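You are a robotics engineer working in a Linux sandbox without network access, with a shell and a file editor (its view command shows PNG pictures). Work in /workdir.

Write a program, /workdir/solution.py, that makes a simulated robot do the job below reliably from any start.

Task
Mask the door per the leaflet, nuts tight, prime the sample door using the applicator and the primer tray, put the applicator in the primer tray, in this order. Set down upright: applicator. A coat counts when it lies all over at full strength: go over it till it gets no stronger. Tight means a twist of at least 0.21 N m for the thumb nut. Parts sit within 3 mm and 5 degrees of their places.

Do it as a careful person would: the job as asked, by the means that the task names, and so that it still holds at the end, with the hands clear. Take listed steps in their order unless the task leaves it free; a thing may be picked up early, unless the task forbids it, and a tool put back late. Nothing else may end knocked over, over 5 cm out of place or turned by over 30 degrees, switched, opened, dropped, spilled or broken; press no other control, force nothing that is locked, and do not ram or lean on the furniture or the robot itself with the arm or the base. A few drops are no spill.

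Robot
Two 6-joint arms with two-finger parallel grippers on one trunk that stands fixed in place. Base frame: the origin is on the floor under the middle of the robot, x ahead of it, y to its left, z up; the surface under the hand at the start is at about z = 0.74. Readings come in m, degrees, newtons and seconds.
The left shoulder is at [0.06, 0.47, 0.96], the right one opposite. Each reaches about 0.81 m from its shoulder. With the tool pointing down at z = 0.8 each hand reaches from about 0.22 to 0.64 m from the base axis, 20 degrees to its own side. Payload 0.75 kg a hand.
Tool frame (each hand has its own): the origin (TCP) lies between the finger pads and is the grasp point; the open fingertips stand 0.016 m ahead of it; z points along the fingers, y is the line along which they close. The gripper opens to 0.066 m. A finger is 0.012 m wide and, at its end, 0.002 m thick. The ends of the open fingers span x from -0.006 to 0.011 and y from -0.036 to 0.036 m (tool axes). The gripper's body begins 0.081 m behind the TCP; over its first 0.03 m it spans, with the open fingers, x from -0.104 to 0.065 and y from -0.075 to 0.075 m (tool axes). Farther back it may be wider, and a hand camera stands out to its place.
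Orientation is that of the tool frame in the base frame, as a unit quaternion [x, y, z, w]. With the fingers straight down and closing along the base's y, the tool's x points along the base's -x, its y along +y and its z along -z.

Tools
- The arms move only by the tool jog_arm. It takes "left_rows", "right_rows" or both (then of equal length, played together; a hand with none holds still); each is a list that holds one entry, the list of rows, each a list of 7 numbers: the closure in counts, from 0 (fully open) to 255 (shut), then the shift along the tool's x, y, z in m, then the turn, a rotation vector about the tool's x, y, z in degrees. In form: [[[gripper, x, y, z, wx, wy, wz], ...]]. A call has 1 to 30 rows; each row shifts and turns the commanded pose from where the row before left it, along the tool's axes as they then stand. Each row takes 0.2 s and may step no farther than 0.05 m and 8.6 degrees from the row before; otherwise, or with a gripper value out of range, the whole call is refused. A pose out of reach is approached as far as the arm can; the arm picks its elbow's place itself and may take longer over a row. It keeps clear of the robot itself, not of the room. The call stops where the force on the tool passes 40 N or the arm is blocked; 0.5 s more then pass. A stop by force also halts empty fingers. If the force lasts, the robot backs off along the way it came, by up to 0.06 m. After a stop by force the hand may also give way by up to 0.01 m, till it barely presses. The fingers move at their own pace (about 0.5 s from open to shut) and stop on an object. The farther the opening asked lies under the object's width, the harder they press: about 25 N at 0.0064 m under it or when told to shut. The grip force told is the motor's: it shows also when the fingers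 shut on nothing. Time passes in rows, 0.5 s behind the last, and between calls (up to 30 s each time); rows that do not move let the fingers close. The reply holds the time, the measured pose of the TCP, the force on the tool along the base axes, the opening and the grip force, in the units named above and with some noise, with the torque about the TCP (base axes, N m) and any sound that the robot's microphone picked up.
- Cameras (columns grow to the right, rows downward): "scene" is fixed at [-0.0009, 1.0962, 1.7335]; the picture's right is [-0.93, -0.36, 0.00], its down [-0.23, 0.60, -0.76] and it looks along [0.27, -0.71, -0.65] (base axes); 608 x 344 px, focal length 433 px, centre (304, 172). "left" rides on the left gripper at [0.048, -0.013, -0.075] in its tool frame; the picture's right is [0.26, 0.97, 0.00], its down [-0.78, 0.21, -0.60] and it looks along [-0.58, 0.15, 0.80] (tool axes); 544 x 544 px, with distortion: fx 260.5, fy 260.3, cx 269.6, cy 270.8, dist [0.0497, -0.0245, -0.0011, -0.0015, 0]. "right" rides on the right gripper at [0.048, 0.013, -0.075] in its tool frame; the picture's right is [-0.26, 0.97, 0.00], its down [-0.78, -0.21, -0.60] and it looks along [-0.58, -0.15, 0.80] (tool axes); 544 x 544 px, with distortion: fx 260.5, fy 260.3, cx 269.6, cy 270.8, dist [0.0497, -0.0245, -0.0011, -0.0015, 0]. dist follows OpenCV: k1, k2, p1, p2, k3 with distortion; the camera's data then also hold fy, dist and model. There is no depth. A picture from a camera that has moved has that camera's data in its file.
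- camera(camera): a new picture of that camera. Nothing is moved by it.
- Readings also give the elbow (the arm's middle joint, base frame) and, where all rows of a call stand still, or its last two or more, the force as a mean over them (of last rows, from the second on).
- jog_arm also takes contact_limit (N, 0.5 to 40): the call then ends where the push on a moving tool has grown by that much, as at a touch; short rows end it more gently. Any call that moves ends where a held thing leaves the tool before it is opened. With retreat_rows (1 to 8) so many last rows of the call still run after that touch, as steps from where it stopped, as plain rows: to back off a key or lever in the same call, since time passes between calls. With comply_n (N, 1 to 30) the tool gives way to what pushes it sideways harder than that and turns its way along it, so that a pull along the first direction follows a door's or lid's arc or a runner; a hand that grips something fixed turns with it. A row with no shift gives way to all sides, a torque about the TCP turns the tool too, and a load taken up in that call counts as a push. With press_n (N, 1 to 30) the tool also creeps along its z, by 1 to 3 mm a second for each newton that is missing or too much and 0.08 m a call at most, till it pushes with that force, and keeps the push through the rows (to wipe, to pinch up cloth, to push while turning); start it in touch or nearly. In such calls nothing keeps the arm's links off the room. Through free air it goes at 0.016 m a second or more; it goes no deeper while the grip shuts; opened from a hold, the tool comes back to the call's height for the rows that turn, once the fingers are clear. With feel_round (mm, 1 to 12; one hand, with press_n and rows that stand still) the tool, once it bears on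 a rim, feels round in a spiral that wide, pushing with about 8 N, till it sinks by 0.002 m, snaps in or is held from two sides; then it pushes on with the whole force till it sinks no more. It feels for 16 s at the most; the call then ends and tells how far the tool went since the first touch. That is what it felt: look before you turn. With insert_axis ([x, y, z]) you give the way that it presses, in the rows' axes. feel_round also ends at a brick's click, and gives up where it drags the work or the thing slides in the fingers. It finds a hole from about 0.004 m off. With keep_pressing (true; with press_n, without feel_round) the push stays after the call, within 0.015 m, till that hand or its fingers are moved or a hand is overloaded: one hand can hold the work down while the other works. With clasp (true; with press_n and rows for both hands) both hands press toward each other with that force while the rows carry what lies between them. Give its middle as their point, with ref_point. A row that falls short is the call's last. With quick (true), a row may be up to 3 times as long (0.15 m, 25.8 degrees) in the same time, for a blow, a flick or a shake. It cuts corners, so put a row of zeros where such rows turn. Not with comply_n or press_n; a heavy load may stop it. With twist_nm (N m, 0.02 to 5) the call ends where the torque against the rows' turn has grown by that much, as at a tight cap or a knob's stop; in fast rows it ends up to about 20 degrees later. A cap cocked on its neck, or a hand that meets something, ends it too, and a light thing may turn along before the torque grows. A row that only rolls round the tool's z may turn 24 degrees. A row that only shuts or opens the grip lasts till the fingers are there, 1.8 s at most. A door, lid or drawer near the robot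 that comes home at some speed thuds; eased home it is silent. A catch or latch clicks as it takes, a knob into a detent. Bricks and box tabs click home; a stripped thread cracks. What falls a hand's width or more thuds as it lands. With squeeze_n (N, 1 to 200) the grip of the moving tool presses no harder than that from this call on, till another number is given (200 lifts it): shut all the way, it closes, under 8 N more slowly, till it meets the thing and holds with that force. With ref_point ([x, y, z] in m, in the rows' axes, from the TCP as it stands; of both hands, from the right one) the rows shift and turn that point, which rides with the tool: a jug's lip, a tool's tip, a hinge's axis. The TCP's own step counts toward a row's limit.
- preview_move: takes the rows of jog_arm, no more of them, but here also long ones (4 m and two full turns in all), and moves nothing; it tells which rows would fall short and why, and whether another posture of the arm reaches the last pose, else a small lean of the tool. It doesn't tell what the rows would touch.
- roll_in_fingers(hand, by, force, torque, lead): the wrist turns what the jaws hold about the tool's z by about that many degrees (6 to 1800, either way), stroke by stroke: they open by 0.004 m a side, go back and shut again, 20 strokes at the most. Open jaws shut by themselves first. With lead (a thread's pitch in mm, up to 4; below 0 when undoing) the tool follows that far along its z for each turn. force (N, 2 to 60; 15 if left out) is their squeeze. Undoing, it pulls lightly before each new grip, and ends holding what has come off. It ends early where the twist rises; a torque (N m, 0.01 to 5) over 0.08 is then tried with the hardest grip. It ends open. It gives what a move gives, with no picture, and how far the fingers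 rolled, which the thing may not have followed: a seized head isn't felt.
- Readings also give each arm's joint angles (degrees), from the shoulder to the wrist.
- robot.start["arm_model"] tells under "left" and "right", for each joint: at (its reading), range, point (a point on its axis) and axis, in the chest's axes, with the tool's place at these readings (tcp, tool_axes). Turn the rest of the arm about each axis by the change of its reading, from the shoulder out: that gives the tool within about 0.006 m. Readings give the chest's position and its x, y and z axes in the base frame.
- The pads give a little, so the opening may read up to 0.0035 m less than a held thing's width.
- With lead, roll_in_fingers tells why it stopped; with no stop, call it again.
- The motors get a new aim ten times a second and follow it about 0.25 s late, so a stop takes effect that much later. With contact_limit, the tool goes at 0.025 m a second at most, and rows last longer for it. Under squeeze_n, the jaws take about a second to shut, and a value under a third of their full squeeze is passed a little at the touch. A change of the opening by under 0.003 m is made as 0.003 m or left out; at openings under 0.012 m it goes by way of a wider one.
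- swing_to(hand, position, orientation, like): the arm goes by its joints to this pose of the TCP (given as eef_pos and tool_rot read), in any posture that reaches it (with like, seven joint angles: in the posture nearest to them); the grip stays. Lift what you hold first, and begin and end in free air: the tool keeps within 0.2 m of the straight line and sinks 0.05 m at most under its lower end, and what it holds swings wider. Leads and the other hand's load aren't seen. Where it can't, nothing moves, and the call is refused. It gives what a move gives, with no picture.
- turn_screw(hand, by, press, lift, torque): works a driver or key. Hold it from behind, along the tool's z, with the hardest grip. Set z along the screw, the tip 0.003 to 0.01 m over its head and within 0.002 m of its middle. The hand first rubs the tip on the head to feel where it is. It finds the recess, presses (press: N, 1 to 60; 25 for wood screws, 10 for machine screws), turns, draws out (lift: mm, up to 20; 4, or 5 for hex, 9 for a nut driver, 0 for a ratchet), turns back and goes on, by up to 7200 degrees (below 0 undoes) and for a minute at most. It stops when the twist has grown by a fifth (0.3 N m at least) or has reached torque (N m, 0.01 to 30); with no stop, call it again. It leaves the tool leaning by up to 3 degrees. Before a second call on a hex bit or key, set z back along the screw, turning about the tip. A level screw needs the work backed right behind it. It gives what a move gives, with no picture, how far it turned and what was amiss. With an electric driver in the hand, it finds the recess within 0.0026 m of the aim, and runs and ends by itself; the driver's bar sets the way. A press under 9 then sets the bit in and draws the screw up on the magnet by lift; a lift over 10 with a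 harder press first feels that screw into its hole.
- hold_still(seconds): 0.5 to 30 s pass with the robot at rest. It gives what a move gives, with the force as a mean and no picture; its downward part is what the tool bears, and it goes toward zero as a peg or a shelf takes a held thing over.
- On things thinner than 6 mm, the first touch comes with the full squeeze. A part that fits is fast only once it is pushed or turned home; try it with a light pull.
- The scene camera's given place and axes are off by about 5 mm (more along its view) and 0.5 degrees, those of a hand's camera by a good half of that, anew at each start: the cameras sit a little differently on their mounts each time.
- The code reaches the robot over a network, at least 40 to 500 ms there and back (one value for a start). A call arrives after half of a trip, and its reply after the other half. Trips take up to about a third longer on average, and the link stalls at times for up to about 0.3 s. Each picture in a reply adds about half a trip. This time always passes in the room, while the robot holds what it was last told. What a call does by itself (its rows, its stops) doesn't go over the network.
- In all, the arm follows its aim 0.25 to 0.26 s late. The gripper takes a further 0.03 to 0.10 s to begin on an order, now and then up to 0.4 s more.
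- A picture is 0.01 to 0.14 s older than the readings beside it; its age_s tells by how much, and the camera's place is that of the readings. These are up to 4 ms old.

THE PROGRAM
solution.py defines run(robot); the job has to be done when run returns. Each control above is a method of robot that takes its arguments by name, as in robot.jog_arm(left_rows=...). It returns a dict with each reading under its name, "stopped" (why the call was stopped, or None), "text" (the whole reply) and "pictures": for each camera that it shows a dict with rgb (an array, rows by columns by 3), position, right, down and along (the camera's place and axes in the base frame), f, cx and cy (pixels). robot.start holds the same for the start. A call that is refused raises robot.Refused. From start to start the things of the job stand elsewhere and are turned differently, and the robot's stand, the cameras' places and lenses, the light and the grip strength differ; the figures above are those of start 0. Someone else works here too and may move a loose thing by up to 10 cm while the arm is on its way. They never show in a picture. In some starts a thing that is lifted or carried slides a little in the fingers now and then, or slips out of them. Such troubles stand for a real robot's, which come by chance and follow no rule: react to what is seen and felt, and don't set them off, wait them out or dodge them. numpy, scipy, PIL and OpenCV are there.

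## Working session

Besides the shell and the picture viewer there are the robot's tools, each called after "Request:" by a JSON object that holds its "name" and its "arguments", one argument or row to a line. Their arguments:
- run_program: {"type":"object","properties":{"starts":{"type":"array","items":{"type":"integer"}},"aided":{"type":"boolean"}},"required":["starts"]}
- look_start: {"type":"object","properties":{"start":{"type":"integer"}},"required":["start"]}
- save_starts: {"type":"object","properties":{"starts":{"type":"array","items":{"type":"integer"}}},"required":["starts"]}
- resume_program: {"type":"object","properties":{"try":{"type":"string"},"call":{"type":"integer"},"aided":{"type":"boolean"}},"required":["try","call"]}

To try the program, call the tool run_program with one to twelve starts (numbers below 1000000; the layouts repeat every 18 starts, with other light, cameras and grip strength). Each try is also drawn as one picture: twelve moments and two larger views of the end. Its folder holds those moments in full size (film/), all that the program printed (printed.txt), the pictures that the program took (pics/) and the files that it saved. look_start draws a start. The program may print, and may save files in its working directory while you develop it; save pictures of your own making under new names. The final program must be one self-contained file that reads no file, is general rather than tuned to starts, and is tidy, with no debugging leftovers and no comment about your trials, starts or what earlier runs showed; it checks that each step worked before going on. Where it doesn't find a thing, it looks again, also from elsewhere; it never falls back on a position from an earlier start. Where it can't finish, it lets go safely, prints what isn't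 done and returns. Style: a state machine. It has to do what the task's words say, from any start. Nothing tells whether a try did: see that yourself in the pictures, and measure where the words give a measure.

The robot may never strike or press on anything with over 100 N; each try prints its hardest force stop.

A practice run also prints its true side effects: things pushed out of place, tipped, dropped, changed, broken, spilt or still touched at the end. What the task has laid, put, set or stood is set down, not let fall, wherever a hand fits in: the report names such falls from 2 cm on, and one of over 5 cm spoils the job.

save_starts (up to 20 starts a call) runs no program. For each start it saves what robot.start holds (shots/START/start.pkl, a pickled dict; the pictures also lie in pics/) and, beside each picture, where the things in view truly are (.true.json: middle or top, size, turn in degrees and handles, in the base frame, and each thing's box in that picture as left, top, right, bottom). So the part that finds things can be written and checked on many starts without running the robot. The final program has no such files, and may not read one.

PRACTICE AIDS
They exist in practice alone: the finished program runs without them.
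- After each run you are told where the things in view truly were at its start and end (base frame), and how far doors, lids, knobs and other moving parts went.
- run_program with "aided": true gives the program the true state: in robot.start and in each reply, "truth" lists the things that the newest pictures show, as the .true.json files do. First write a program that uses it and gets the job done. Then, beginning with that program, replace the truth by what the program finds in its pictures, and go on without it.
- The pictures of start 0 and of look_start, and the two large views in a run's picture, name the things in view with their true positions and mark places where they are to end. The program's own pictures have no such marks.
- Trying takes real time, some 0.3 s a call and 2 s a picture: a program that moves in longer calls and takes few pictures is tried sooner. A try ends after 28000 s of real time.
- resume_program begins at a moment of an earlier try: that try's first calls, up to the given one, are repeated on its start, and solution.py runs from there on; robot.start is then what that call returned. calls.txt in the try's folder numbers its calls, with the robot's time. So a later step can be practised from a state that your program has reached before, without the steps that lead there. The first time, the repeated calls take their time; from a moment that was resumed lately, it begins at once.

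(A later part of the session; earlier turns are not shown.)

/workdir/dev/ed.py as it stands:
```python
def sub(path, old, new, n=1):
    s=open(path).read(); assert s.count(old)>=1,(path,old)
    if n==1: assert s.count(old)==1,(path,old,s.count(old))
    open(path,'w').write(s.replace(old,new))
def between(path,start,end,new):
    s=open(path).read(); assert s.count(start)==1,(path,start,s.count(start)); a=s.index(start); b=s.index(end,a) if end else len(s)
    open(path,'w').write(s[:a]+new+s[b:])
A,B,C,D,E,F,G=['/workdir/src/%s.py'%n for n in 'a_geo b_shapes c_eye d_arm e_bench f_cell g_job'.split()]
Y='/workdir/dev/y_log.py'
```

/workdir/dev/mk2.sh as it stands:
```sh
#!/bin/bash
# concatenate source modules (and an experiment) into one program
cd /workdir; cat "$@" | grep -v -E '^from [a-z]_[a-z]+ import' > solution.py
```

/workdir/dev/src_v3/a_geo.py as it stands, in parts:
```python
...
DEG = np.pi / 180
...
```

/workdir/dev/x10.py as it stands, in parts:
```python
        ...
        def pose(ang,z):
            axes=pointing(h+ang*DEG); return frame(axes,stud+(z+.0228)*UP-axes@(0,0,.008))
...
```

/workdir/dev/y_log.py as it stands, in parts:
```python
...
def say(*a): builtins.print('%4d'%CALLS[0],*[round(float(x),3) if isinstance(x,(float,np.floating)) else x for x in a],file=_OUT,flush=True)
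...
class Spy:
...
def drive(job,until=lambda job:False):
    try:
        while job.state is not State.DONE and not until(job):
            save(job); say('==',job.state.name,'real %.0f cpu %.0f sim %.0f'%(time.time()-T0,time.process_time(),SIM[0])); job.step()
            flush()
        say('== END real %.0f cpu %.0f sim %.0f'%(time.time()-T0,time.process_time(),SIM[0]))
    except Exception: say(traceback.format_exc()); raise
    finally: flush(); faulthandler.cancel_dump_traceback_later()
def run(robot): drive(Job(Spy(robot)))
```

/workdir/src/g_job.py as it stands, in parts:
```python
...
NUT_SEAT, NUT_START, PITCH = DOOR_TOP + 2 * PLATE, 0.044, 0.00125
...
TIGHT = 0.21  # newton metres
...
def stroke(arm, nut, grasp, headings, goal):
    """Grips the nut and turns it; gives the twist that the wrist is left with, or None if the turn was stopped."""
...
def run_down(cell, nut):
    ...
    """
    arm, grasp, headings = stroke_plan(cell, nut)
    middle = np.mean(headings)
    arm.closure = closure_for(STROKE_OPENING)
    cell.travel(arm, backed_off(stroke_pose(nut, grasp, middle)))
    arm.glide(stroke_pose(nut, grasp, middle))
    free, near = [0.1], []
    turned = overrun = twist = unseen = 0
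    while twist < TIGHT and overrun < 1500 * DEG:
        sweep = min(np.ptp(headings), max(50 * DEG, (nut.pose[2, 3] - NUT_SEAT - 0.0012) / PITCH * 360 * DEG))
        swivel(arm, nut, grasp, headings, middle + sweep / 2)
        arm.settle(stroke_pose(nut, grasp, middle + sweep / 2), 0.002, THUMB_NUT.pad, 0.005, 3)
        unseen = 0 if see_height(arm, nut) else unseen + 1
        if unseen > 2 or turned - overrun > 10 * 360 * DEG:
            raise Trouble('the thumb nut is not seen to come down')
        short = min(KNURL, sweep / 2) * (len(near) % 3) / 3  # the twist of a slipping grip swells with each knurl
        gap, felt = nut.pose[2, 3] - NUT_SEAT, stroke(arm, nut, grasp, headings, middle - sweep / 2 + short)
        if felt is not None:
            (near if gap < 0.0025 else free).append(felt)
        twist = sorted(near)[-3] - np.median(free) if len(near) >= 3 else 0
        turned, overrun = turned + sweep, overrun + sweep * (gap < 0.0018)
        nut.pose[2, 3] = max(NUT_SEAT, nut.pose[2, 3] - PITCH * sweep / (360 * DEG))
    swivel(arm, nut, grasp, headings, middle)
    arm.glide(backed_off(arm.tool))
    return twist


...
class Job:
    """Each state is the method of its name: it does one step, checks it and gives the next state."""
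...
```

```bash
cd /workdir; paste -s -d' ' runs/027_start42/out.txt | sed 's/ *[0-9]* *TRUE/ TRUE/g' | sed 's/ \([0-9]\+ \+\(stroke\|step\|far\|near\|first\|STOP\)\)/\n\1/g' | sed 's/drift \[[^]]*\]//; s/-1.00//' | cut -c1-170
```

```text
249   strokes right 42 87 -3 
255    first yaw -8 step 0 total 0 z [0.784, 0.812] 
256   stroke z 44.8 40 0.78  turn 89  twist 0.005 w 0.027 TRUE yaw -98 step 90 total 90 z [0.784, 0.812] 
260   stroke z 44.4 43 0.86  turn 90  twist -0.075 w 0.027 TRUE yaw
171 step 91 total 181 z [0.783, 0.811] 
264   stroke z 44.2 42 0.82  turn 90  twist -0.087 w 0.027 TRUE yaw
80 step 91 total 272 z [0.783, 0.811] 
268   stroke z 43.6 45 0.88  turn 90  twist -0.053 w 0.027 TRUE yaw -11 step 91 total 363 z [0.783, 0.811] 
272   stroke z 43.6 44 0.88  turn 90  twist -0.142 w 0.026 TRUE yaw -102 step 91 total 454 z [0.782, 0.81] 
276   stroke z 43.3 43 0.84  turn 89  twist 0.058 w 0.026 TRUE yaw
165 step 93 total 547 z [0.782, 0.81] 
280   stroke z 42.8 41 0.80  turn 90  twist 0.075 w 0.026 TRUE yaw
75 step 90 total 637 z [0.782, 0.81] 
284   stroke z 42.3 45 0.88  turn 90  twist 0.052 w 0.026 TRUE yaw -16 step 91 total 728 z [0.781, 0.809] 
288   stroke z 42.0 41 0.80  turn 90  twist -0.025 w 0.026 TRUE yaw -105 step 89 total 817 z [0.781, 0.809] 
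292   stroke z 41.8 40 0.78  turn 89  twist -0.067 w 0.026 TRUE yaw
164 step 91 total 908 z [0.781, 0.809] 
296   stroke z 41.4 45 0.88  turn 89  twist 0.097 w 0.026 TRUE yaw
74 step 90 total 998 z [0.78, 0.808] 
301   stroke z 41.4 45 0.87  turn 89  twist -0.001 w 0.026 TRUE yaw -15 step 89 total 1087 z [0.78, 0.808] 
306   stroke z 40.8 42 0.82  turn 90  twist -0.053 w 0.026 TRUE yaw -107 step 92 total 1179 z [0.78, 0.808] 
310   stroke z 40.7 42 0.84  turn 90  twist 0.019 w 0.026 TRUE yaw
161 step 92 total 1271 z [0.779, 0.808] 
314   stroke z 40.1 44 0.85  turn 89  twist 0.122 w 0.026 TRUE yaw
70 step 91 total 1362 z [0.779, 0.807] 
318   stroke z 39.8 45 0.88  turn 90  twist -0.065 w 0.026 TRUE yaw -21 step 91 total 1453 z [0.779, 0.807] 
322   stroke z 39.3 44 0.85  turn 89  twist 0.008 w 0.026 TRUE yaw -110 step 89 total 1542 z [0.779, 0.807] 
326   stroke z 38.9 44 0.85  turn 90  twist -0.174 w 0.026 TRUE yaw
159 step 91 total 1633 z [0.778, 0.806] 
330   stroke z 38.8 45 0.88  turn 90  twist -0.081 w 0.026 TRUE yaw
70 step 89 total 1722 z [0.778, 0.806] 
334   stroke z 38.5 45 0.88  turn 90  twist 0.039 w 0.026 TRUE yaw -20 step 90 total 1812 z [0.778, 0.806] 
338   stroke z 38.3 44 0.86  turn 84  twist -0.303 w 0.026 TRUE yaw -105 step 85 total 1897 z [0.777, 0.805] 
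342   stroke z 37.9 45 0.87  turn 78  twist -0.301 w 0.026 TRUE yaw
176 step 79 total 1976 z [0.777, 0.805] 
346   stroke z 37.7 46 0.92  turn 90  twist -0.079 w 0.027 TRUE yaw
83 step 93 total 2069 z [0.777, 0.805] 
350   stroke z 37.4 42 0.81  turn 44  twist -0.302 w 0.026 TRUE yaw
39 step 44 total 2113 z [0.777, 0.805] 
354   stroke z 37.2 42 0.81  turn 38  twist -0.208 w 0.027 TRUE yaw
1 step 38 total 2151 z [0.776, 0.804] 
358   stroke z 37.1 42 0.81  turn 49  twist 0.166 w 0.027 TRUE yaw -38 step 39 total 2190 z [0.776, 0.804] 
362   stroke z 36.9 42 0.81  turn 42  twist 0.236 w 0.027 TRUE yaw -44 step 6 total 2196 z [0.776, 0.804] 
366   stroke z 37.0 41 0.79  turn 38  twist -0.004 w 0.026 TRUE yaw -45 step 1 total 2197 z [0.776, 0.804] 
370   stroke z 36.7 43 0.83  turn 49  twist 0.276 w 0.027 TRUE yaw -45 step 0 total 2197 z [0.776, 0.804] 
374   stroke z 36.7 42 0.81  turn 43  twist 0.271 w 0.027 TRUE yaw -46 step 1 total 2198 z [0.776, 0.804] 
377 far 0.25 
377   strokes right 42 164 79 
382    first yaw
179 step 0 total 0 z [0.784, 0.812] 
383   stroke z 45.0 32 0.62  turn 85  twist -0.031 w 0.026 TRUE yaw
94 step 85 total 85 z [0.784, 0.812] 
387   stroke z 44.7 34 0.67  turn 85  twist 0.063 w 0.026 TRUE yaw
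9 step 85 total 170 z [0.783, 0.811] 
391   stroke z 44.6 32 0.62  turn 85  twist 0.059 w 0.027 TRUE yaw -76 step 85 total 255 z [0.783, 0.811] 
395   stroke z 44.1 33 0.66  turn 85  twist 0.171 w 0.027 TRUE yaw -159 step 83 total 338 z [0.783, 0.811] 
400   stroke z 44.1 35 0.67  turn 85  twist 0.051 w 0.027 TRUE yaw
117 step 84 total 422 z [0.783, 0.811] 
404   stroke z 43.6 33 0.63  turn 84  twist 0.147 w 0.026 TRUE yaw
33 step 84 total 506 z [0.782, 0.81] 
408   stroke z 43.3 34 0.65  turn 85  twist -0.047 w 0.026 TRUE yaw -52 step 85 total 591 z [0.782, 0.81] 
413   stroke z 43.1 33 0.63  turn 84  twist 0.115 w 0.027 TRUE yaw -137 step 85 total 676 z [0.782, 0.81] 
417   stroke z 43.0 31 0.60  turn 85  twist -0.084 w 0.027 TRUE yaw
138 step 85 total 761 z [0.781, 0.809] 
421   stroke z 42.5 32 0.62  turn 85  twist -0.133 w 0.027 TRUE yaw
54 step 84 total 845 z [0.781, 0.809] 
425   stroke z 42.3 33 0.63  turn 85  twist -0.17 w 0.026 TRUE yaw -30 step 84 total 929 z [0.781, 0.809]  430   unsettled [-1.32 -1.04 -0.97 -0.44  0.19  0.64] 
432   stroke z 42.0 33 0.66  turn 86  twist -0.013 w 0.026 TRUE yaw -116 step 86 total 1015 z [0.78, 0.809] 
437   stroke z 41.8 34 0.65  turn 84  twist 0.168 w 0.026 TRUE yaw
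159 step 85 total 1100 z [0.78, 0.808] 
441   stroke z 41.6 36 0.69  turn 85  twist -0.082 w 0.027 TRUE yaw
74 step 85 total 1185 z [0.78, 0.808] 
446   stroke z 41.2 33 0.63  turn 85  twist 0.066 w 0.027 TRUE yaw -11 step 85 total 1270 z [0.78, 0.808] 
450   stroke z 40.9 32 0.63  turn 85  twist 0.078 w 0.027 TRUE yaw -93 step 82 total 1352 z [0.779, 0.807] 
454   stroke z 40.6 33 0.65  turn 85  twist -0.024 w 0.026 TRUE yaw -178 step 85 total 1437 z [0.779, 0.807] 
458   stroke z 40.1 36 0.71  turn 85  twist 0.042 w 0.026 TRUE yaw
98 step 84 total 1521 z [0.779, 0.807] 
462   stroke z 39.8 33 0.65  turn 85  twist 0.108 w 0.027 TRUE yaw
13 step 85 total 1606 z [0.778, 0.806] 
467   stroke z 39.5 33 0.63  turn 84  twist -0.063 w 0.027 TRUE yaw -71 step 84 total 1690 z [0.778, 0.806] 
471   stroke z 39.3 33 0.63  turn 85  twist -0.087 w 0.027 TRUE yaw -155 step 84 total 1774 z [0.778, 0.806] 
475   stroke z 38.9 31 0.60  turn 85  twist -0.154 w 0.026 TRUE yaw
120 step 85 total 1859 z [0.778, 0.806] 
479   stroke z 38.6 34 0.65  turn 85  twist -0.082 w 0.026 TRUE yaw
35 step 85 total 1944 z [0.777, 0.805] 
483   stroke z 38.5 33 0.63  turn 85  twist -0.06 w 0.026 TRUE yaw -50 step 85 total 2029 z [0.777, 0.805] 
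487   stroke z 38.1 30 0.60  turn 79  twist -0.091 w 0.027 TRUE yaw -130 step 80 total 2109 z [0.777, 0.805] 
491   stroke z 37.8 33 0.63  turn 73  twist -0.076 w 0.027 TRUE yaw
159 step 71 total 2180 z [0.776, 0.804] 
495   stroke z 37.3 35 0.70  turn 78  twist 0.39 w 0.027 TRUE yaw
112 step 47 total 2227 z [0.776, 0.804] 
500   stroke z 37.3 42 0.81  turn 44  twist 0.296 w 0.027 TRUE yaw
111 step 1 total 2228 z [0.776, 0.804] 
505   stroke z 37.4 42 0.81  turn 36  twist 0.446 w 0.027 TRUE yaw
111 step 0 total 2228 z [0.776, 0.804] 
508 near tilted 0.281 
508   strokes left 0 45 -165 
515 step 2 0.432 yaw
111 step 0 total 2228 z [0.776, 0.804] 
517 step 4 0.38 yaw
111 step 0 total 2228 z [0.776, 0.804] 
519 step 6 0.42 yaw
110 step 1 total 2229 z [0.776, 0.804] 
521 step 8 0.41 yaw
110 step 0 total 2229 z [0.776, 0.804] 
523 step 10 0.37 yaw
110 step 0 total 2229 z [0.776, 0.804] 
525 step 12 0.35 yaw
110 step 0 total 2229 z [0.776, 0.804] 
527 step 14 0.35 yaw
110 step 0 total 2229 z [0.776, 0.804] 
529 step 16 0.34 yaw
109 step 1 total 2230 z [0.776, 0.804] 
531 step 18 0.31 yaw
109 step 0 total 2230 z [0.776, 0.804] 
533 step 20 0.209 yaw
109 step 0 total 2230 z [0.776, 0.804] 
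535 step 22 0.169 yaw
109 step 0 total 2230 z [0.776, 0.804] 
537 step 24 0.26 yaw
109 step 0 total 2230 z [0.776, 0.804] 
539 step 26 0.37 yaw
109 step 0 total 2230 z [0.776, 0.804] 
541 step 28 0.399 yaw
109 step 0 total 2230 z [0.776, 0.804] 
543 step 30 0.459 yaw
109 step 0 total 2230 z [0.776, 0.804] 
545 step 32 0.56 yaw
108 step 1 total 2231 z [0.776, 0.804] 
547 step 34 0.52 yaw
108 step 0 total 2231 z [0.776, 0.804] 
549 step 36 0.5 yaw
108 step 0 total 2231 z [0.776, 0.804] 
551 step 38 0.461 yaw
107 step 1 total 2232 z [0.776, 0.804] 
553 step 40 0.399 yaw
107 step 0 total 2232 z [0.776, 0.804] 
555 step 38 -0.121 yaw
107 step 0 total 2232 z [0.776, 0.804] 
557 step 36 -0.271 yaw
107 step 0 total 2232 z [0.776, 0.804] 
559 step 34 -0.311 yaw
108 step -1 total 2231 z [0.776, 0.804] 
561 step 32 -0.251 yaw
108 step 0 total 2231 z [0.776, 0.804] 
563 step 30 -0.231 yaw
108 step 0 total 2231 z [0.776, 0.804] 
565 step 28 -0.281 yaw
108 step 0 total 2231 z [0.776, 0.804] 
567 step 26 -0.371 yaw
108 step 0 total 2231 z [0.776, 0.804] 
569 step 24 -0.439 yaw
109 step -1 total 2230 z [0.776, 0.804] 
571 step 22 -0.499 yaw
109 step 0 total 2230 z [0.776, 0.804] 
573 step 20 -0.549 yaw
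111 step -2 total 2228 z [0.776, 0.804] 
575 step 18 -0.531 yaw
113 step -2 total 2226 z [0.776, 0.804] 
577 step 16 -0.422 yaw
115 step -2 total 2224 z [0.776, 0.804] 
579 step 14 -0.391 yaw
117 step -2 total 2222 z [0.776, 0.804] 
581 step 12 -0.311 yaw
119 step -2 total 2220 z [0.776, 0.804] 
583 step 10 -0.311 yaw
121 step -2 total 2218 z [0.776, 0.804] 
585 step 8 -0.27 yaw
123 step -2 total 2216 z [0.776, 0.804] 
587 step 6 -0.221 yaw
125 step -2 total 2214 z [0.776, 0.804] 
589 step 4 -0.24 yaw
127 step -2 total 2212 z [0.776, 0.804] 
591 step 2 -0.19 yaw
129 step -2 total 2210 z [0.776, 0.804] 
593 step 0 -0.16 yaw
132 step -3 total 2207 z [0.776, 0.804] 
595 step -2 -0.119 yaw
134 step -2 total 2205 z [0.776, 0.804] 
597 step -4 -0.049 yaw
136 step -2 total 2203 z [0.776, 0.804] 
599 step -6 -0.129 yaw
137 step -1 total 2202 z [0.776, 0.804] 
601 step -8 -0.12 yaw
140 step -3 total 2199 z [0.776, 0.804] 
603 step -10 -0.14 yaw
142 step -2 total 2197 z [0.776, 0.804] 
605 step -12 -0.121 yaw
144 step -2 total 2195 z [0.776, 0.804] 
607 step -14 -0.101 yaw
146 step -2 total 2193 z [0.776, 0.804] 
609 step -16 -0.06 yaw
148 step -2 total 2191 z [0.776, 0.804] 
611 step -18 -0.06 yaw
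150 step -2 total 2189 z [0.776, 0.804] 
613 step -20 -0.091 yaw
152 step -2 total 2187 z [0.776, 0.804] 
615 step -22 -0.039 yaw
154 step -2 total 2185 z [0.776, 0.804] 
617 step -24 -0.03 yaw
156 step -2 total 2183 z [0.776, 0.804] 
619 step -26 -0.059 yaw
158 step -2 total 2181 z [0.776, 0.804] 
621 step -28 -0.081 yaw
160 step -2 total 2179 z [0.776, 0.804] 
623 step -30 -0.09 yaw
162 step -2 total 2177 z [0.776, 0.804]
```

```bash
cd /workdir/dev; python3 - <<'EOF'
from ed import *
sub(G,"while twist < TIGHT and overrun < 1500 * DEG:","while twist < TIGHT and overrun < 1700 * DEG:")
sub(G,'''        gap, felt = nut.pose[2, 3] - NUT_SEAT, stroke(arm, nut, grasp, headings, middle - sweep / 2 + short)
        if felt is not None:
            (near if gap < 0.0025 else free).append(felt)''','''        low, felt = nut.pose[2, 3] < NUT_SEAT + 0.0025, stroke(arm, nut, grasp, headings, middle - sweep / 2 + short)
        if felt is not None:
            (near if low else free).append(felt)''')
sub(G,"overrun + sweep * (gap < 0.0018)","overrun + sweep * low")
sub(Y,"def run(robot): drive(Job(Spy(robot)))","def run(robot):\n    import resource\n    drive(Job(Spy(robot))); say('== RSS',resource.getrusage(resource.RUSAGE_SELF).ru_maxrss//1024)")
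EOF
cd ..; dev/mk2.sh src/[a-g]_*.py dev/y_log.py; rm -rf runs/00* runs/01[0-4]*
```

```text
(no output)
```

Request:
{"name": "run_program", "arguments": {
  "starts": [53,55,69,57,58,61,63,64,68,72,74,77]
}}

```text
start 53: the program ran to its end; ended at 1301 s after 523 calls; force stops 0; side effects: none; picture: runs/028_start53/film.png
truly, at the start (base frame, m): end shield middle [0.516, 0.278, 0.75], turned -94.0 degrees; side shield middle [0.471, 0.368, 0.751], turned 2.0 degrees; end shield middle [0.49, -0.115, 0.75], turned -93.0 degrees; side shield middle [0.476, 0.553, 0.751], turned -54.0 degrees; thumb nut middle [0.302, 0.048, 0.754], turned -104.0 degrees; thumb nut middle [0.525, -0.398, 0.754], turned 11.0 degrees; applicator middle [0.325, -0.204, 0.769], turned 77.0 degrees; sample door middle [0.495, 0.08, 0.761], turned -90.0 degrees; primer tray middle [0.625, -0.232, 0.749], turned -90.0 degrees; mask tray top [0.625, -0.232, 0.744], turned -90.0 degrees
truly, at the end (base frame, m): end shield middle [0.495, 0.179, 0.781], turned -90.0 degrees; side shield middle [0.412, 0.079, 0.781], turned 90.0 degrees; end shield middle [0.495, -0.02, 0.781], turned -90.0 degrees; side shield middle [0.578, 0.08, 0.781], turned -90.0 degrees; thumb nut middle [0.603, 0.08, 0.79], turned -53.0 degrees; thumb nut middle [0.387, 0.08, 0.79], turned -52.0 degrees; applicator middle [0.628, -0.231, 0.779], turned 165.0 degrees; sample door middle [0.495, 0.08, 0.761], turned -90.0 degrees; primer tray middle [0.625, -0.232, 0.749], turned -90.0 degrees; mask tray top [0.625, -0.232, 0.744], turned -90.0 degrees
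the far thumb nut is down and resists with 0.28 N m
the near thumb nut is down and resists with 0.36 N m

start 55: the program ran to its end; ended at 1148 s after 440 calls; force stops 0; side effects: none; picture: runs/028_start55/film.png
truly, at the start (base frame, m): end shield middle [0.547, 0.367, 0.75], turned -91.0 degrees; side shield middle [0.469, 0.464, 0.751], turned -4.0 degrees; end shield middle [0.375, -0.112, 0.75], turned -174.0 degrees; side shield middle [0.453, 0.617, 0.751], turned 155.0 degrees; thumb nut middle [0.29, -0.154, 0.754], turned -74.0 degrees; applicator middle [0.341, -0.295, 0.769], turned -69.0 degrees; sample door middle [0.445, 0.18, 0.761], turned -90.0 degrees; primer tray middle [0.515, -0.064, 0.749], turned 27.0 degrees; mask tray top [0.515, -0.064, 0.744], turned 27.0 degrees; leaflet middle [0.755, 0.098, 0.873], turned -89.0 degrees
truly, at the end (base frame, m): end shield middle [0.445, 0.279, 0.781], turned -90.0 degrees; side shield middle [0.362, 0.18, 0.781], turned 90.0 degrees; side shield middle [0.528, 0.18, 0.781], turned -90.0 degrees; thumb nut middle [0.337, 0.18, 0.79], turned 77.0 degrees; applicator middle [0.518, -0.066, 0.779], turned 132.0 degrees; sample door middle [0.445, 0.18, 0.761], turned -90.0 degrees; primer tray middle [0.515, -0.064, 0.749], turned 27.0 degrees; mask tray top [0.515, -0.064, 0.744], turned 27.0 degrees
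the far thumb nut is down and resists with 0.32 N m
the near thumb nut is down and resists with 0.32 N m

start 69: the program ran to its end; ended at 1181 s after 461 calls; force stops 0; side effects: none; picture: runs/028_start69/film.png
truly, at the start (base frame, m): end shield middle [0.401, 0.278, 0.75], turned -89.0 degrees; side shield middle [0.367, 0.363, 0.751], turned -2.0 degrees; end shield middle [0.424, -0.203, 0.75], turned 2.0 degrees; side shield middle [0.456, 0.532, 0.751], turned 21.0 degrees; thumb nut middle [0.32, -0.265, 0.754], turned -144.0 degrees; thumb nut middle [0.344, -0.195, 0.754], turned -19.0 degrees; applicator middle [0.32, -0.406, 0.769], turned 94.0 degrees; sample door middle [0.395, 0.08, 0.761], turned -90.0 degrees; primer tray middle [0.552, -0.225, 0.749], turned 170.0 degrees; mask tray top [0.552, -0.225, 0.744], turned 170.0 degrees; painted swatch middle [0.815, -0.44, 0.749], turned -76.0 degrees
truly, at the end (base frame, m): end shield middle [0.396, 0.179, 0.781], turned -90.0 degrees; side shield middle [0.311, 0.08, 0.781], turned 90.0 degrees; end shield middle [0.396, -0.02, 0.781], turned 90.0 degrees; side shield middle [0.479, 0.079, 0.781], turned -90.0 degrees; thumb nut middle [0.287, 0.08, 0.79], turned -7.0 degrees; thumb nut middle [0.503, 0.08, 0.79], turned 24.0 degrees; applicator middle [0.554, -0.224, 0.779], turned -100.0 degrees; sample door middle [0.395, 0.08, 0.761], turned -90.0 degrees; primer tray middle [0.552, -0.225, 0.749], turned 170.0 degrees; mask tray top [0.552, -0.225, 0.744], turned 170.0 degrees
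the far thumb nut is down and resists with 0.24 N m
the near thumb nut is down and resists with 0.21 N m
dip: the primer tray is not where it was

start 57: the program ran to its end; ended at 1365 s after 528 calls; force stops 0; side effects: none; picture: runs/028_start57/film.png
truly, at the start (base frame, m): end shield middle [0.561, 0.268, 0.75], turned 95.0 degrees; side shield middle [0.525, 0.371, 0.751], turned 0.0 degrees; end shield middle [0.495, -0.115, 0.75], turned -90.0 degrees; side shield middle [0.465, 0.571, 0.751], turned 27.0 degrees; thumb nut middle [0.433, -0.403, 0.754], turned 98.0 degrees; thumb nut middle [0.469, -0.203, 0.754], turned -98.0 degrees; applicator middle [0.51, -0.443, 0.769], turned -83.0 degrees; sample door middle [0.495, 0.08, 0.761], turned -90.0 degrees; primer tray middle [0.712, -0.198, 0.749], turned 101.0 degrees; mask tray top [0.712, -0.198, 0.744], turned 101.0 degrees
truly, at the end (base frame, m): end shield middle [0.495, 0.18, 0.781], turned 90.0 degrees; side shield middle [0.411, 0.081, 0.781], turned 90.0 degrees; end shield middle [0.495, -0.02, 0.781], turned -90.0 degrees; side shield middle [0.579, 0.079, 0.781], turned -90.0 degrees; thumb nut middle [0.387, 0.08, 0.79], turned -162.0 degrees; thumb nut middle [0.603, 0.08, 0.79], turned 25.0 degrees; applicator middle [0.716, -0.198, 0.779], turned 41.0 degrees; sample door middle [0.495, 0.08, 0.761], turned -90.0 degrees; primer tray middle [0.712, -0.198, 0.749], turned 101.0 degrees; mask tray top [0.712, -0.198, 0.744], turned 101.0 degrees
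the far thumb nut is down and resists with 0.28 N m
the near thumb nut is down and resists with 0.28 N m
dip: the applicator is not where it was

start 58: the program ran to its end; ended at 1232 s after 458 calls; force stops 0; side effects: none; picture: runs/028_start58/film.png
truly, at the start (base frame, m): end shield middle [0.412, 0.353, 0.75], turned -88.0 degrees; side shield middle [0.575, 0.448, 0.751], turned -3.0 degrees; end shield middle [0.434, -0.033, 0.75], turned -91.0 degrees; side shield middle [0.437, 0.631, 0.751], turned -39.0 degrees; thumb nut middle [0.419, -0.121, 0.754], turned -175.0 degrees; thumb nut middle [0.284, 0.093, 0.754], turned -22.0 degrees; applicator middle [0.448, -0.364, 0.769], turned 130.0 degrees; sample door middle [0.445, 0.13, 0.761], turned -90.0 degrees; primer tray middle [0.458, -0.229, 0.749], turned 174.0 degrees; mask tray top [0.458, -0.229, 0.744], turned 174.0 degrees
truly, at the end (base frame, m): end shield middle [0.446, 0.23, 0.781], turned -90.0 degrees; side shield middle [0.362, 0.13, 0.781], turned 90.0 degrees; end shield middle [0.446, 0.03, 0.781], turned -90.0 degrees; side shield middle [0.529, 0.129, 0.781], turned -90.0 degrees; thumb nut middle [0.337, 0.13, 0.79], turned -141.0 degrees; thumb nut middle [0.553, 0.13, 0.79], turned 71.0 degrees; applicator middle [0.46, -0.228, 0.779], turned -81.0 degrees; sample door middle [0.445, 0.13, 0.761], turned -90.0 degrees; primer tray middle [0.458, -0.229, 0.749], turned 174.0 degrees; mask tray top [0.458, -0.229, 0.744], turned 174.0 degrees
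the far thumb nut is down and resists with 0.21 N m
the near thumb nut is down and resists with 0.21 N m

start 61: the program ran to its end; ended at 1157 s after 440 calls; force stops 1, the hardest at 40 N; side effects: none; picture: runs/028_start61/film.png
truly, at the start (base frame, m): end shield middle [0.483, 0.262, 0.75], turned -91.0 degrees; side shield middle [0.49, 0.371, 0.751], turned -5.0 degrees; end shield middle [0.44, -0.104, 0.75], turned -90.0 degrees; side shield middle [0.498, 0.532, 0.751], turned -8.0 degrees; thumb nut middle [0.372, -0.303, 0.754], turned -108.0 degrees; thumb nut middle [0.312, -0.275, 0.754], turned 54.0 degrees; applicator middle [0.452, -0.185, 0.769], turned -6.0 degrees; sample door middle [0.445, 0.08, 0.761], turned -90.0 degrees; primer tray middle [0.551, -0.314, 0.749], turned -115.0 degrees; mask tray top [0.551, -0.314, 0.744], turned -115.0 degrees; leaflet middle [0.797, 0.002, 0.873], turned -81.0 degrees
truly, at the end (base frame, m): end shield middle [0.446, 0.179, 0.781], turned -90.0 degrees; side shield middle [0.529, 0.079, 0.781], turned -90.0 degrees; end shield middle [0.444, -0.021, 0.781], turned -90.0 degrees; side shield middle [0.362, 0.079, 0.781], turned 90.0 degrees; thumb nut middle [0.553, 0.08, 0.79], turned 27.0 degrees; thumb nut middle [0.337, 0.08, 0.79], turned -79.0 degrees; applicator middle [0.554, -0.313, 0.779], turned 80.0 degrees; sample door middle [0.445, 0.08, 0.761], turned -90.0 degrees; primer tray middle [0.551, -0.314, 0.749], turned -115.0 degrees; mask tray top [0.551, -0.314, 0.744], turned -115.0 degrees
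the far thumb nut is down and resists with 0.22 N m
the near thumb nut is down and resists with 0.47 N m

start 63: the program ran to its end; ended at 1575 s after 522 calls; force stops 0; side effects: none; picture: runs/028_start63/film.png
truly, at the start (base frame, m): end shield middle [0.472, 0.288, 0.75], turned -107.0 degrees; side shield middle [0.558, 0.403, 0.751], turned 0.0 degrees; end shield middle [0.294, -0.251, 0.75], turned -179.0 degrees; side shield middle [0.456, 0.522, 0.751], turned 1.0 degrees; thumb nut middle [0.373, -0.22, 0.754], turned 160.0 degrees; thumb nut middle [0.429, -0.242, 0.754], turned -79.0 degrees; applicator middle [0.394, -0.119, 0.769], turned 72.0 degrees; sample door middle [0.445, 0.08, 0.761], turned -90.0 degrees; primer tray middle [0.536, -0.306, 0.749], turned 73.0 degrees; mask tray top [0.536, -0.306, 0.744], turned 73.0 degrees; leaflet middle [0.751, 0.02, 0.873], turned -85.0 degrees
truly, at the end (base frame, m): end shield middle [0.445, 0.18, 0.781], turned -90.0 degrees; side shield middle [0.529, 0.079, 0.781], turned -90.0 degrees; end shield middle [0.445, -0.021, 0.781], turned -90.0 degrees; side shield middle [0.362, 0.079, 0.781], turned 90.0 degrees; thumb nut middle [0.337, 0.08, 0.79], turned -123.0 degrees; thumb nut middle [0.553, 0.08, 0.79], turned -150.0 degrees; applicator middle [0.538, -0.304, 0.779], turned 88.0 degrees; sample door middle [0.445, 0.08, 0.761], turned -90.0 degrees; primer tray middle [0.536, -0.306, 0.749], turned 73.0 degrees; mask tray top [0.536, -0.306, 0.744], turned 73.0 degrees
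mount: the thumb nut is not where it was
the far thumb nut is down and resists with 0.23 N m
the near thumb nut is down and resists with 0.22 N m

start 64: the program ran to its end; ended at 1278 s after 496 calls; force stops 0; side effects: none; picture: runs/028_start64/film.png
truly, at the start (base frame, m): end shield middle [0.384, 0.291, 0.75], turned -90.0 degrees; side shield middle [0.465, 0.384, 0.751], turned -1.0 degrees; end shield middle [0.422, -0.128, 0.75], turned -89.0 degrees; side shield middle [0.457, 0.526, 0.751], turned -22.0 degrees; thumb nut middle [0.31, -0.056, 0.754], turned 17.0 degrees; thumb nut middle [0.6, -0.228, 0.754], turned -94.0 degrees; applicator middle [0.318, -0.241, 0.769], turned 140.0 degrees; sample door middle [0.445, 0.08, 0.761], turned -90.0 degrees; primer tray middle [0.508, -0.232, 0.749], turned 93.0 degrees; mask tray top [0.508, -0.232, 0.744], turned 93.0 degrees; leaflet middle [0.714, 0.178, 0.873], turned -91.0 degrees
truly, at the end (base frame, m): end shield middle [0.444, 0.18, 0.781], turned -90.0 degrees; side shield middle [0.528, 0.081, 0.781], turned -90.0 degrees; end shield middle [0.444, -0.021, 0.781], turned -90.0 degrees; side shield middle [0.361, 0.079, 0.781], turned 90.0 degrees; thumb nut middle [0.553, 0.08, 0.79], turned 67.0 degrees; thumb nut middle [0.337, 0.08, 0.79], turned -132.0 degrees; applicator middle [0.512, -0.231, 0.779], turned 91.0 degrees; sample door middle [0.445, 0.08, 0.761], turned -90.0 degrees; primer tray middle [0.508, -0.232, 0.749], turned 93.0 degrees; mask tray top [0.508, -0.232, 0.744], turned 93.0 degrees
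mount: the end shield is not where it was
the far thumb nut is down and resists with 0.24 N m
the near thumb nut is down and resists with 0.35 N m

start 68: the program ran to its end; ended at 1234 s after 475 calls; force stops 0; side effects: none; picture: runs/028_start68/film.png
truly, at the start (base frame, m): end shield middle [0.415, 0.309, 0.75], turned -88.0 degrees; side shield middle [0.423, 0.408, 0.751], turned 2.0 degrees; end shield middle [0.506, -0.125, 0.75], turned -93.0 degrees; side shield middle [0.477, 0.595, 0.751], turned -57.0 degrees; thumb nut middle [0.467, -0.269, 0.754], turned 73.0 degrees; thumb nut middle [0.472, -0.359, 0.754], turned 159.0 degrees; applicator middle [0.308, -0.162, 0.769], turned -87.0 degrees; sample door middle [0.445, 0.13, 0.761], turned -90.0 degrees; primer tray middle [0.625, -0.27, 0.749], turned -79.0 degrees; mask tray top [0.625, -0.27, 0.744], turned -79.0 degrees
truly, at the end (base frame, m): end shield middle [0.446, 0.23, 0.781], turned -90.0 degrees; side shield middle [0.362, 0.129, 0.781], turned 90.0 degrees; end shield middle [0.445, 0.03, 0.781], turned -90.0 degrees; side shield middle [0.529, 0.13, 0.781], turned -90.0 degrees; thumb nut middle [0.553, 0.13, 0.79], turned 70.0 degrees; thumb nut middle [0.337, 0.13, 0.79], turned 32.0 degrees; applicator middle [0.627, -0.269, 0.779], turned 161.0 degrees; sample door middle [0.445, 0.13, 0.761], turned -90.0 degrees; primer tray middle [0.625, -0.27, 0.749], turned -79.0 degrees; mask tray top [0.625, -0.27, 0.744], turned -79.0 degrees
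the far thumb nut is down and resists with 0.22 N m
the near thumb nut is down and resists with 0.29 N m

start 72: the program ran to its end; ended at 1372 s after 570 calls; force stops 1, the hardest at 40 N; side effects: none; picture: runs/028_start72/film.png
truly, at the start (base frame, m): end shield middle [0.543, 0.163, 0.75], turned -96.0 degrees; side shield middle [0.487, 0.269, 0.751], turned 2.0 degrees; end shield middle [0.571, -0.238, 0.75], turned 97.0 degrees; side shield middle [0.445, 0.459, 0.751], turned 103.0 degrees; thumb nut middle [0.608, -0.453, 0.754], turned -11.0 degrees; thumb nut middle [0.522, -0.396, 0.754], turned -41.0 degrees; applicator middle [0.334, -0.049, 0.769], turned 97.0 degrees; sample door middle [0.495, -0.02, 0.761], turned -90.0 degrees; primer tray middle [0.356, -0.283, 0.749], turned 86.0 degrees; mask tray top [0.356, -0.283, 0.744], turned 86.0 degrees
truly, at the end (base frame, m): end shield middle [0.494, 0.08, 0.781], turned -90.0 degrees; side shield middle [0.578, -0.02, 0.781], turned -90.0 degrees; end shield middle [0.495, -0.12, 0.781], turned 90.0 degrees; side shield middle [0.412, -0.02, 0.781], turned 90.0 degrees; thumb nut middle [0.387, -0.02, 0.79], turned -172.0 degrees; applicator middle [0.358, -0.278, 0.779], turned -154.0 degrees; sample door middle [0.495, -0.02, 0.761], turned -90.0 degrees; primer tray middle [0.357, -0.283, 0.749], turned 86.0 degrees; mask tray top [0.357, -0.283, 0.744], turned 86.0 degrees
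the far thumb nut is down and resists with 0.24 N m
the near thumb nut is down and resists with 0.22 N m

start 74: the program ran to its end; ended at 1489 s after 510 calls; force stops 0; side effects: none; picture: runs/028_start74/film.png
truly, at the start (base frame, m): end shield middle [0.425, 0.319, 0.75], turned -92.0 degrees; side shield middle [0.384, 0.418, 0.751], turned -1.0 degrees; end shield middle [0.348, -0.057, 0.75], turned -80.0 degrees; side shield middle [0.382, 0.622, 0.751], turned 29.0 degrees; thumb nut middle [0.386, -0.304, 0.754], turned -116.0 degrees; thumb nut middle [0.668, -0.171, 0.754], turned -67.0 degrees; applicator middle [0.28, -0.173, 0.769], turned 23.0 degrees; sample door middle [0.395, 0.13, 0.761], turned -90.0 degrees; primer tray middle [0.485, -0.185, 0.749], turned -90.0 degrees; mask tray top [0.485, -0.185, 0.744], turned -90.0 degrees; leaflet middle [0.689, 0.13, 0.873], turned -95.0 degrees
truly, at the end (base frame, m): end shield middle [0.395, 0.229, 0.781], turned -90.0 degrees; side shield middle [0.312, 0.13, 0.781], turned 90.0 degrees; end shield middle [0.396, 0.03, 0.781], turned -90.0 degrees; side shield middle [0.478, 0.13, 0.781], turned -90.0 degrees; thumb nut middle [0.503, 0.13, 0.79], turned 160.0 degrees; thumb nut middle [0.287, 0.13, 0.79], turned -26.0 degrees; applicator middle [0.49, -0.186, 0.779], turned 149.0 degrees; sample door middle [0.395, 0.13, 0.761], turned -90.0 degrees; primer tray middle [0.485, -0.185, 0.749], turned -90.0 degrees; mask tray top [0.485, -0.185, 0.744], turned -90.0 degrees
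the far thumb nut is down and resists with 0.23 N m
the near thumb nut is down and resists with 0.27 N m
dip: the applicator is not where it was

start 77: the program ran to its end; ended at 1365 s after 507 calls; force stops 1, the hardest at 40 N; side effects: none; picture: runs/028_start77/film.png
truly, at the start (base frame, m): end shield middle [0.452, 0.376, 0.75], turned -91.0 degrees; side shield middle [0.464, 0.466, 0.751], turned -3.0 degrees; end shield middle [0.461, -0.054, 0.75], turned -68.0 degrees; side shield middle [0.543, 0.618, 0.751], turned 11.0 degrees; thumb nut middle [0.303, -0.249, 0.754], turned -176.0 degrees; thumb nut middle [0.456, -0.168, 0.754], turned -111.0 degrees; applicator middle [0.29, 0.005, 0.769], turned -81.0 degrees; sample door middle [0.445, 0.18, 0.761], turned -90.0 degrees; primer tray middle [0.421, -0.289, 0.749], turned -142.0 degrees; mask tray top [0.421, -0.289, 0.744], turned -142.0 degrees
truly, at the end (base frame, m): end shield middle [0.445, 0.28, 0.781], turned -90.0 degrees; side shield middle [0.529, 0.18, 0.781], turned -90.0 degrees; end shield middle [0.444, 0.08, 0.781], turned 90.0 degrees; side shield middle [0.362, 0.18, 0.781], turned 90.0 degrees; thumb nut middle [0.337, 0.18, 0.79], turned 58.0 degrees; thumb nut middle [0.553, 0.18, 0.79], turned -138.0 degrees; applicator middle [0.424, -0.285, 0.779], turned -81.0 degrees; sample door middle [0.445, 0.18, 0.761], turned -90.0 degrees; primer tray middle [0.421, -0.289, 0.749], turned -142.0 degrees; mask tray top [0.421, -0.289, 0.744], turned -142.0 degrees
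mount: the thumb nut is not where it was
the far thumb nut is down and resists with 0.27 N m
the near thumb nut is down and resists with 0.23 N m
```

```bash
cd /workdir && ls && wc -l src/*.py && cat dev/mk2.sh && ls tries 2>/dev/null | tail -5
```

```text
dev
mont.py
pics
runs
shots
solution.py
src
start0
view
  161 src/a_geo.py
   92 src/b_shapes.py
  223 src/c_eye.py
  250 src/d_arm.py
  253 src/e_bench.py
  297 src/f_cell.py
  418 src/g_job.py
 1694 total
#!/bin/bash
# concatenate source modules (and an experiment) into one program
cd /workdir; cat "$@" | grep -v -E '^from [a-z]_[a-z]+ import' > solution.py
```

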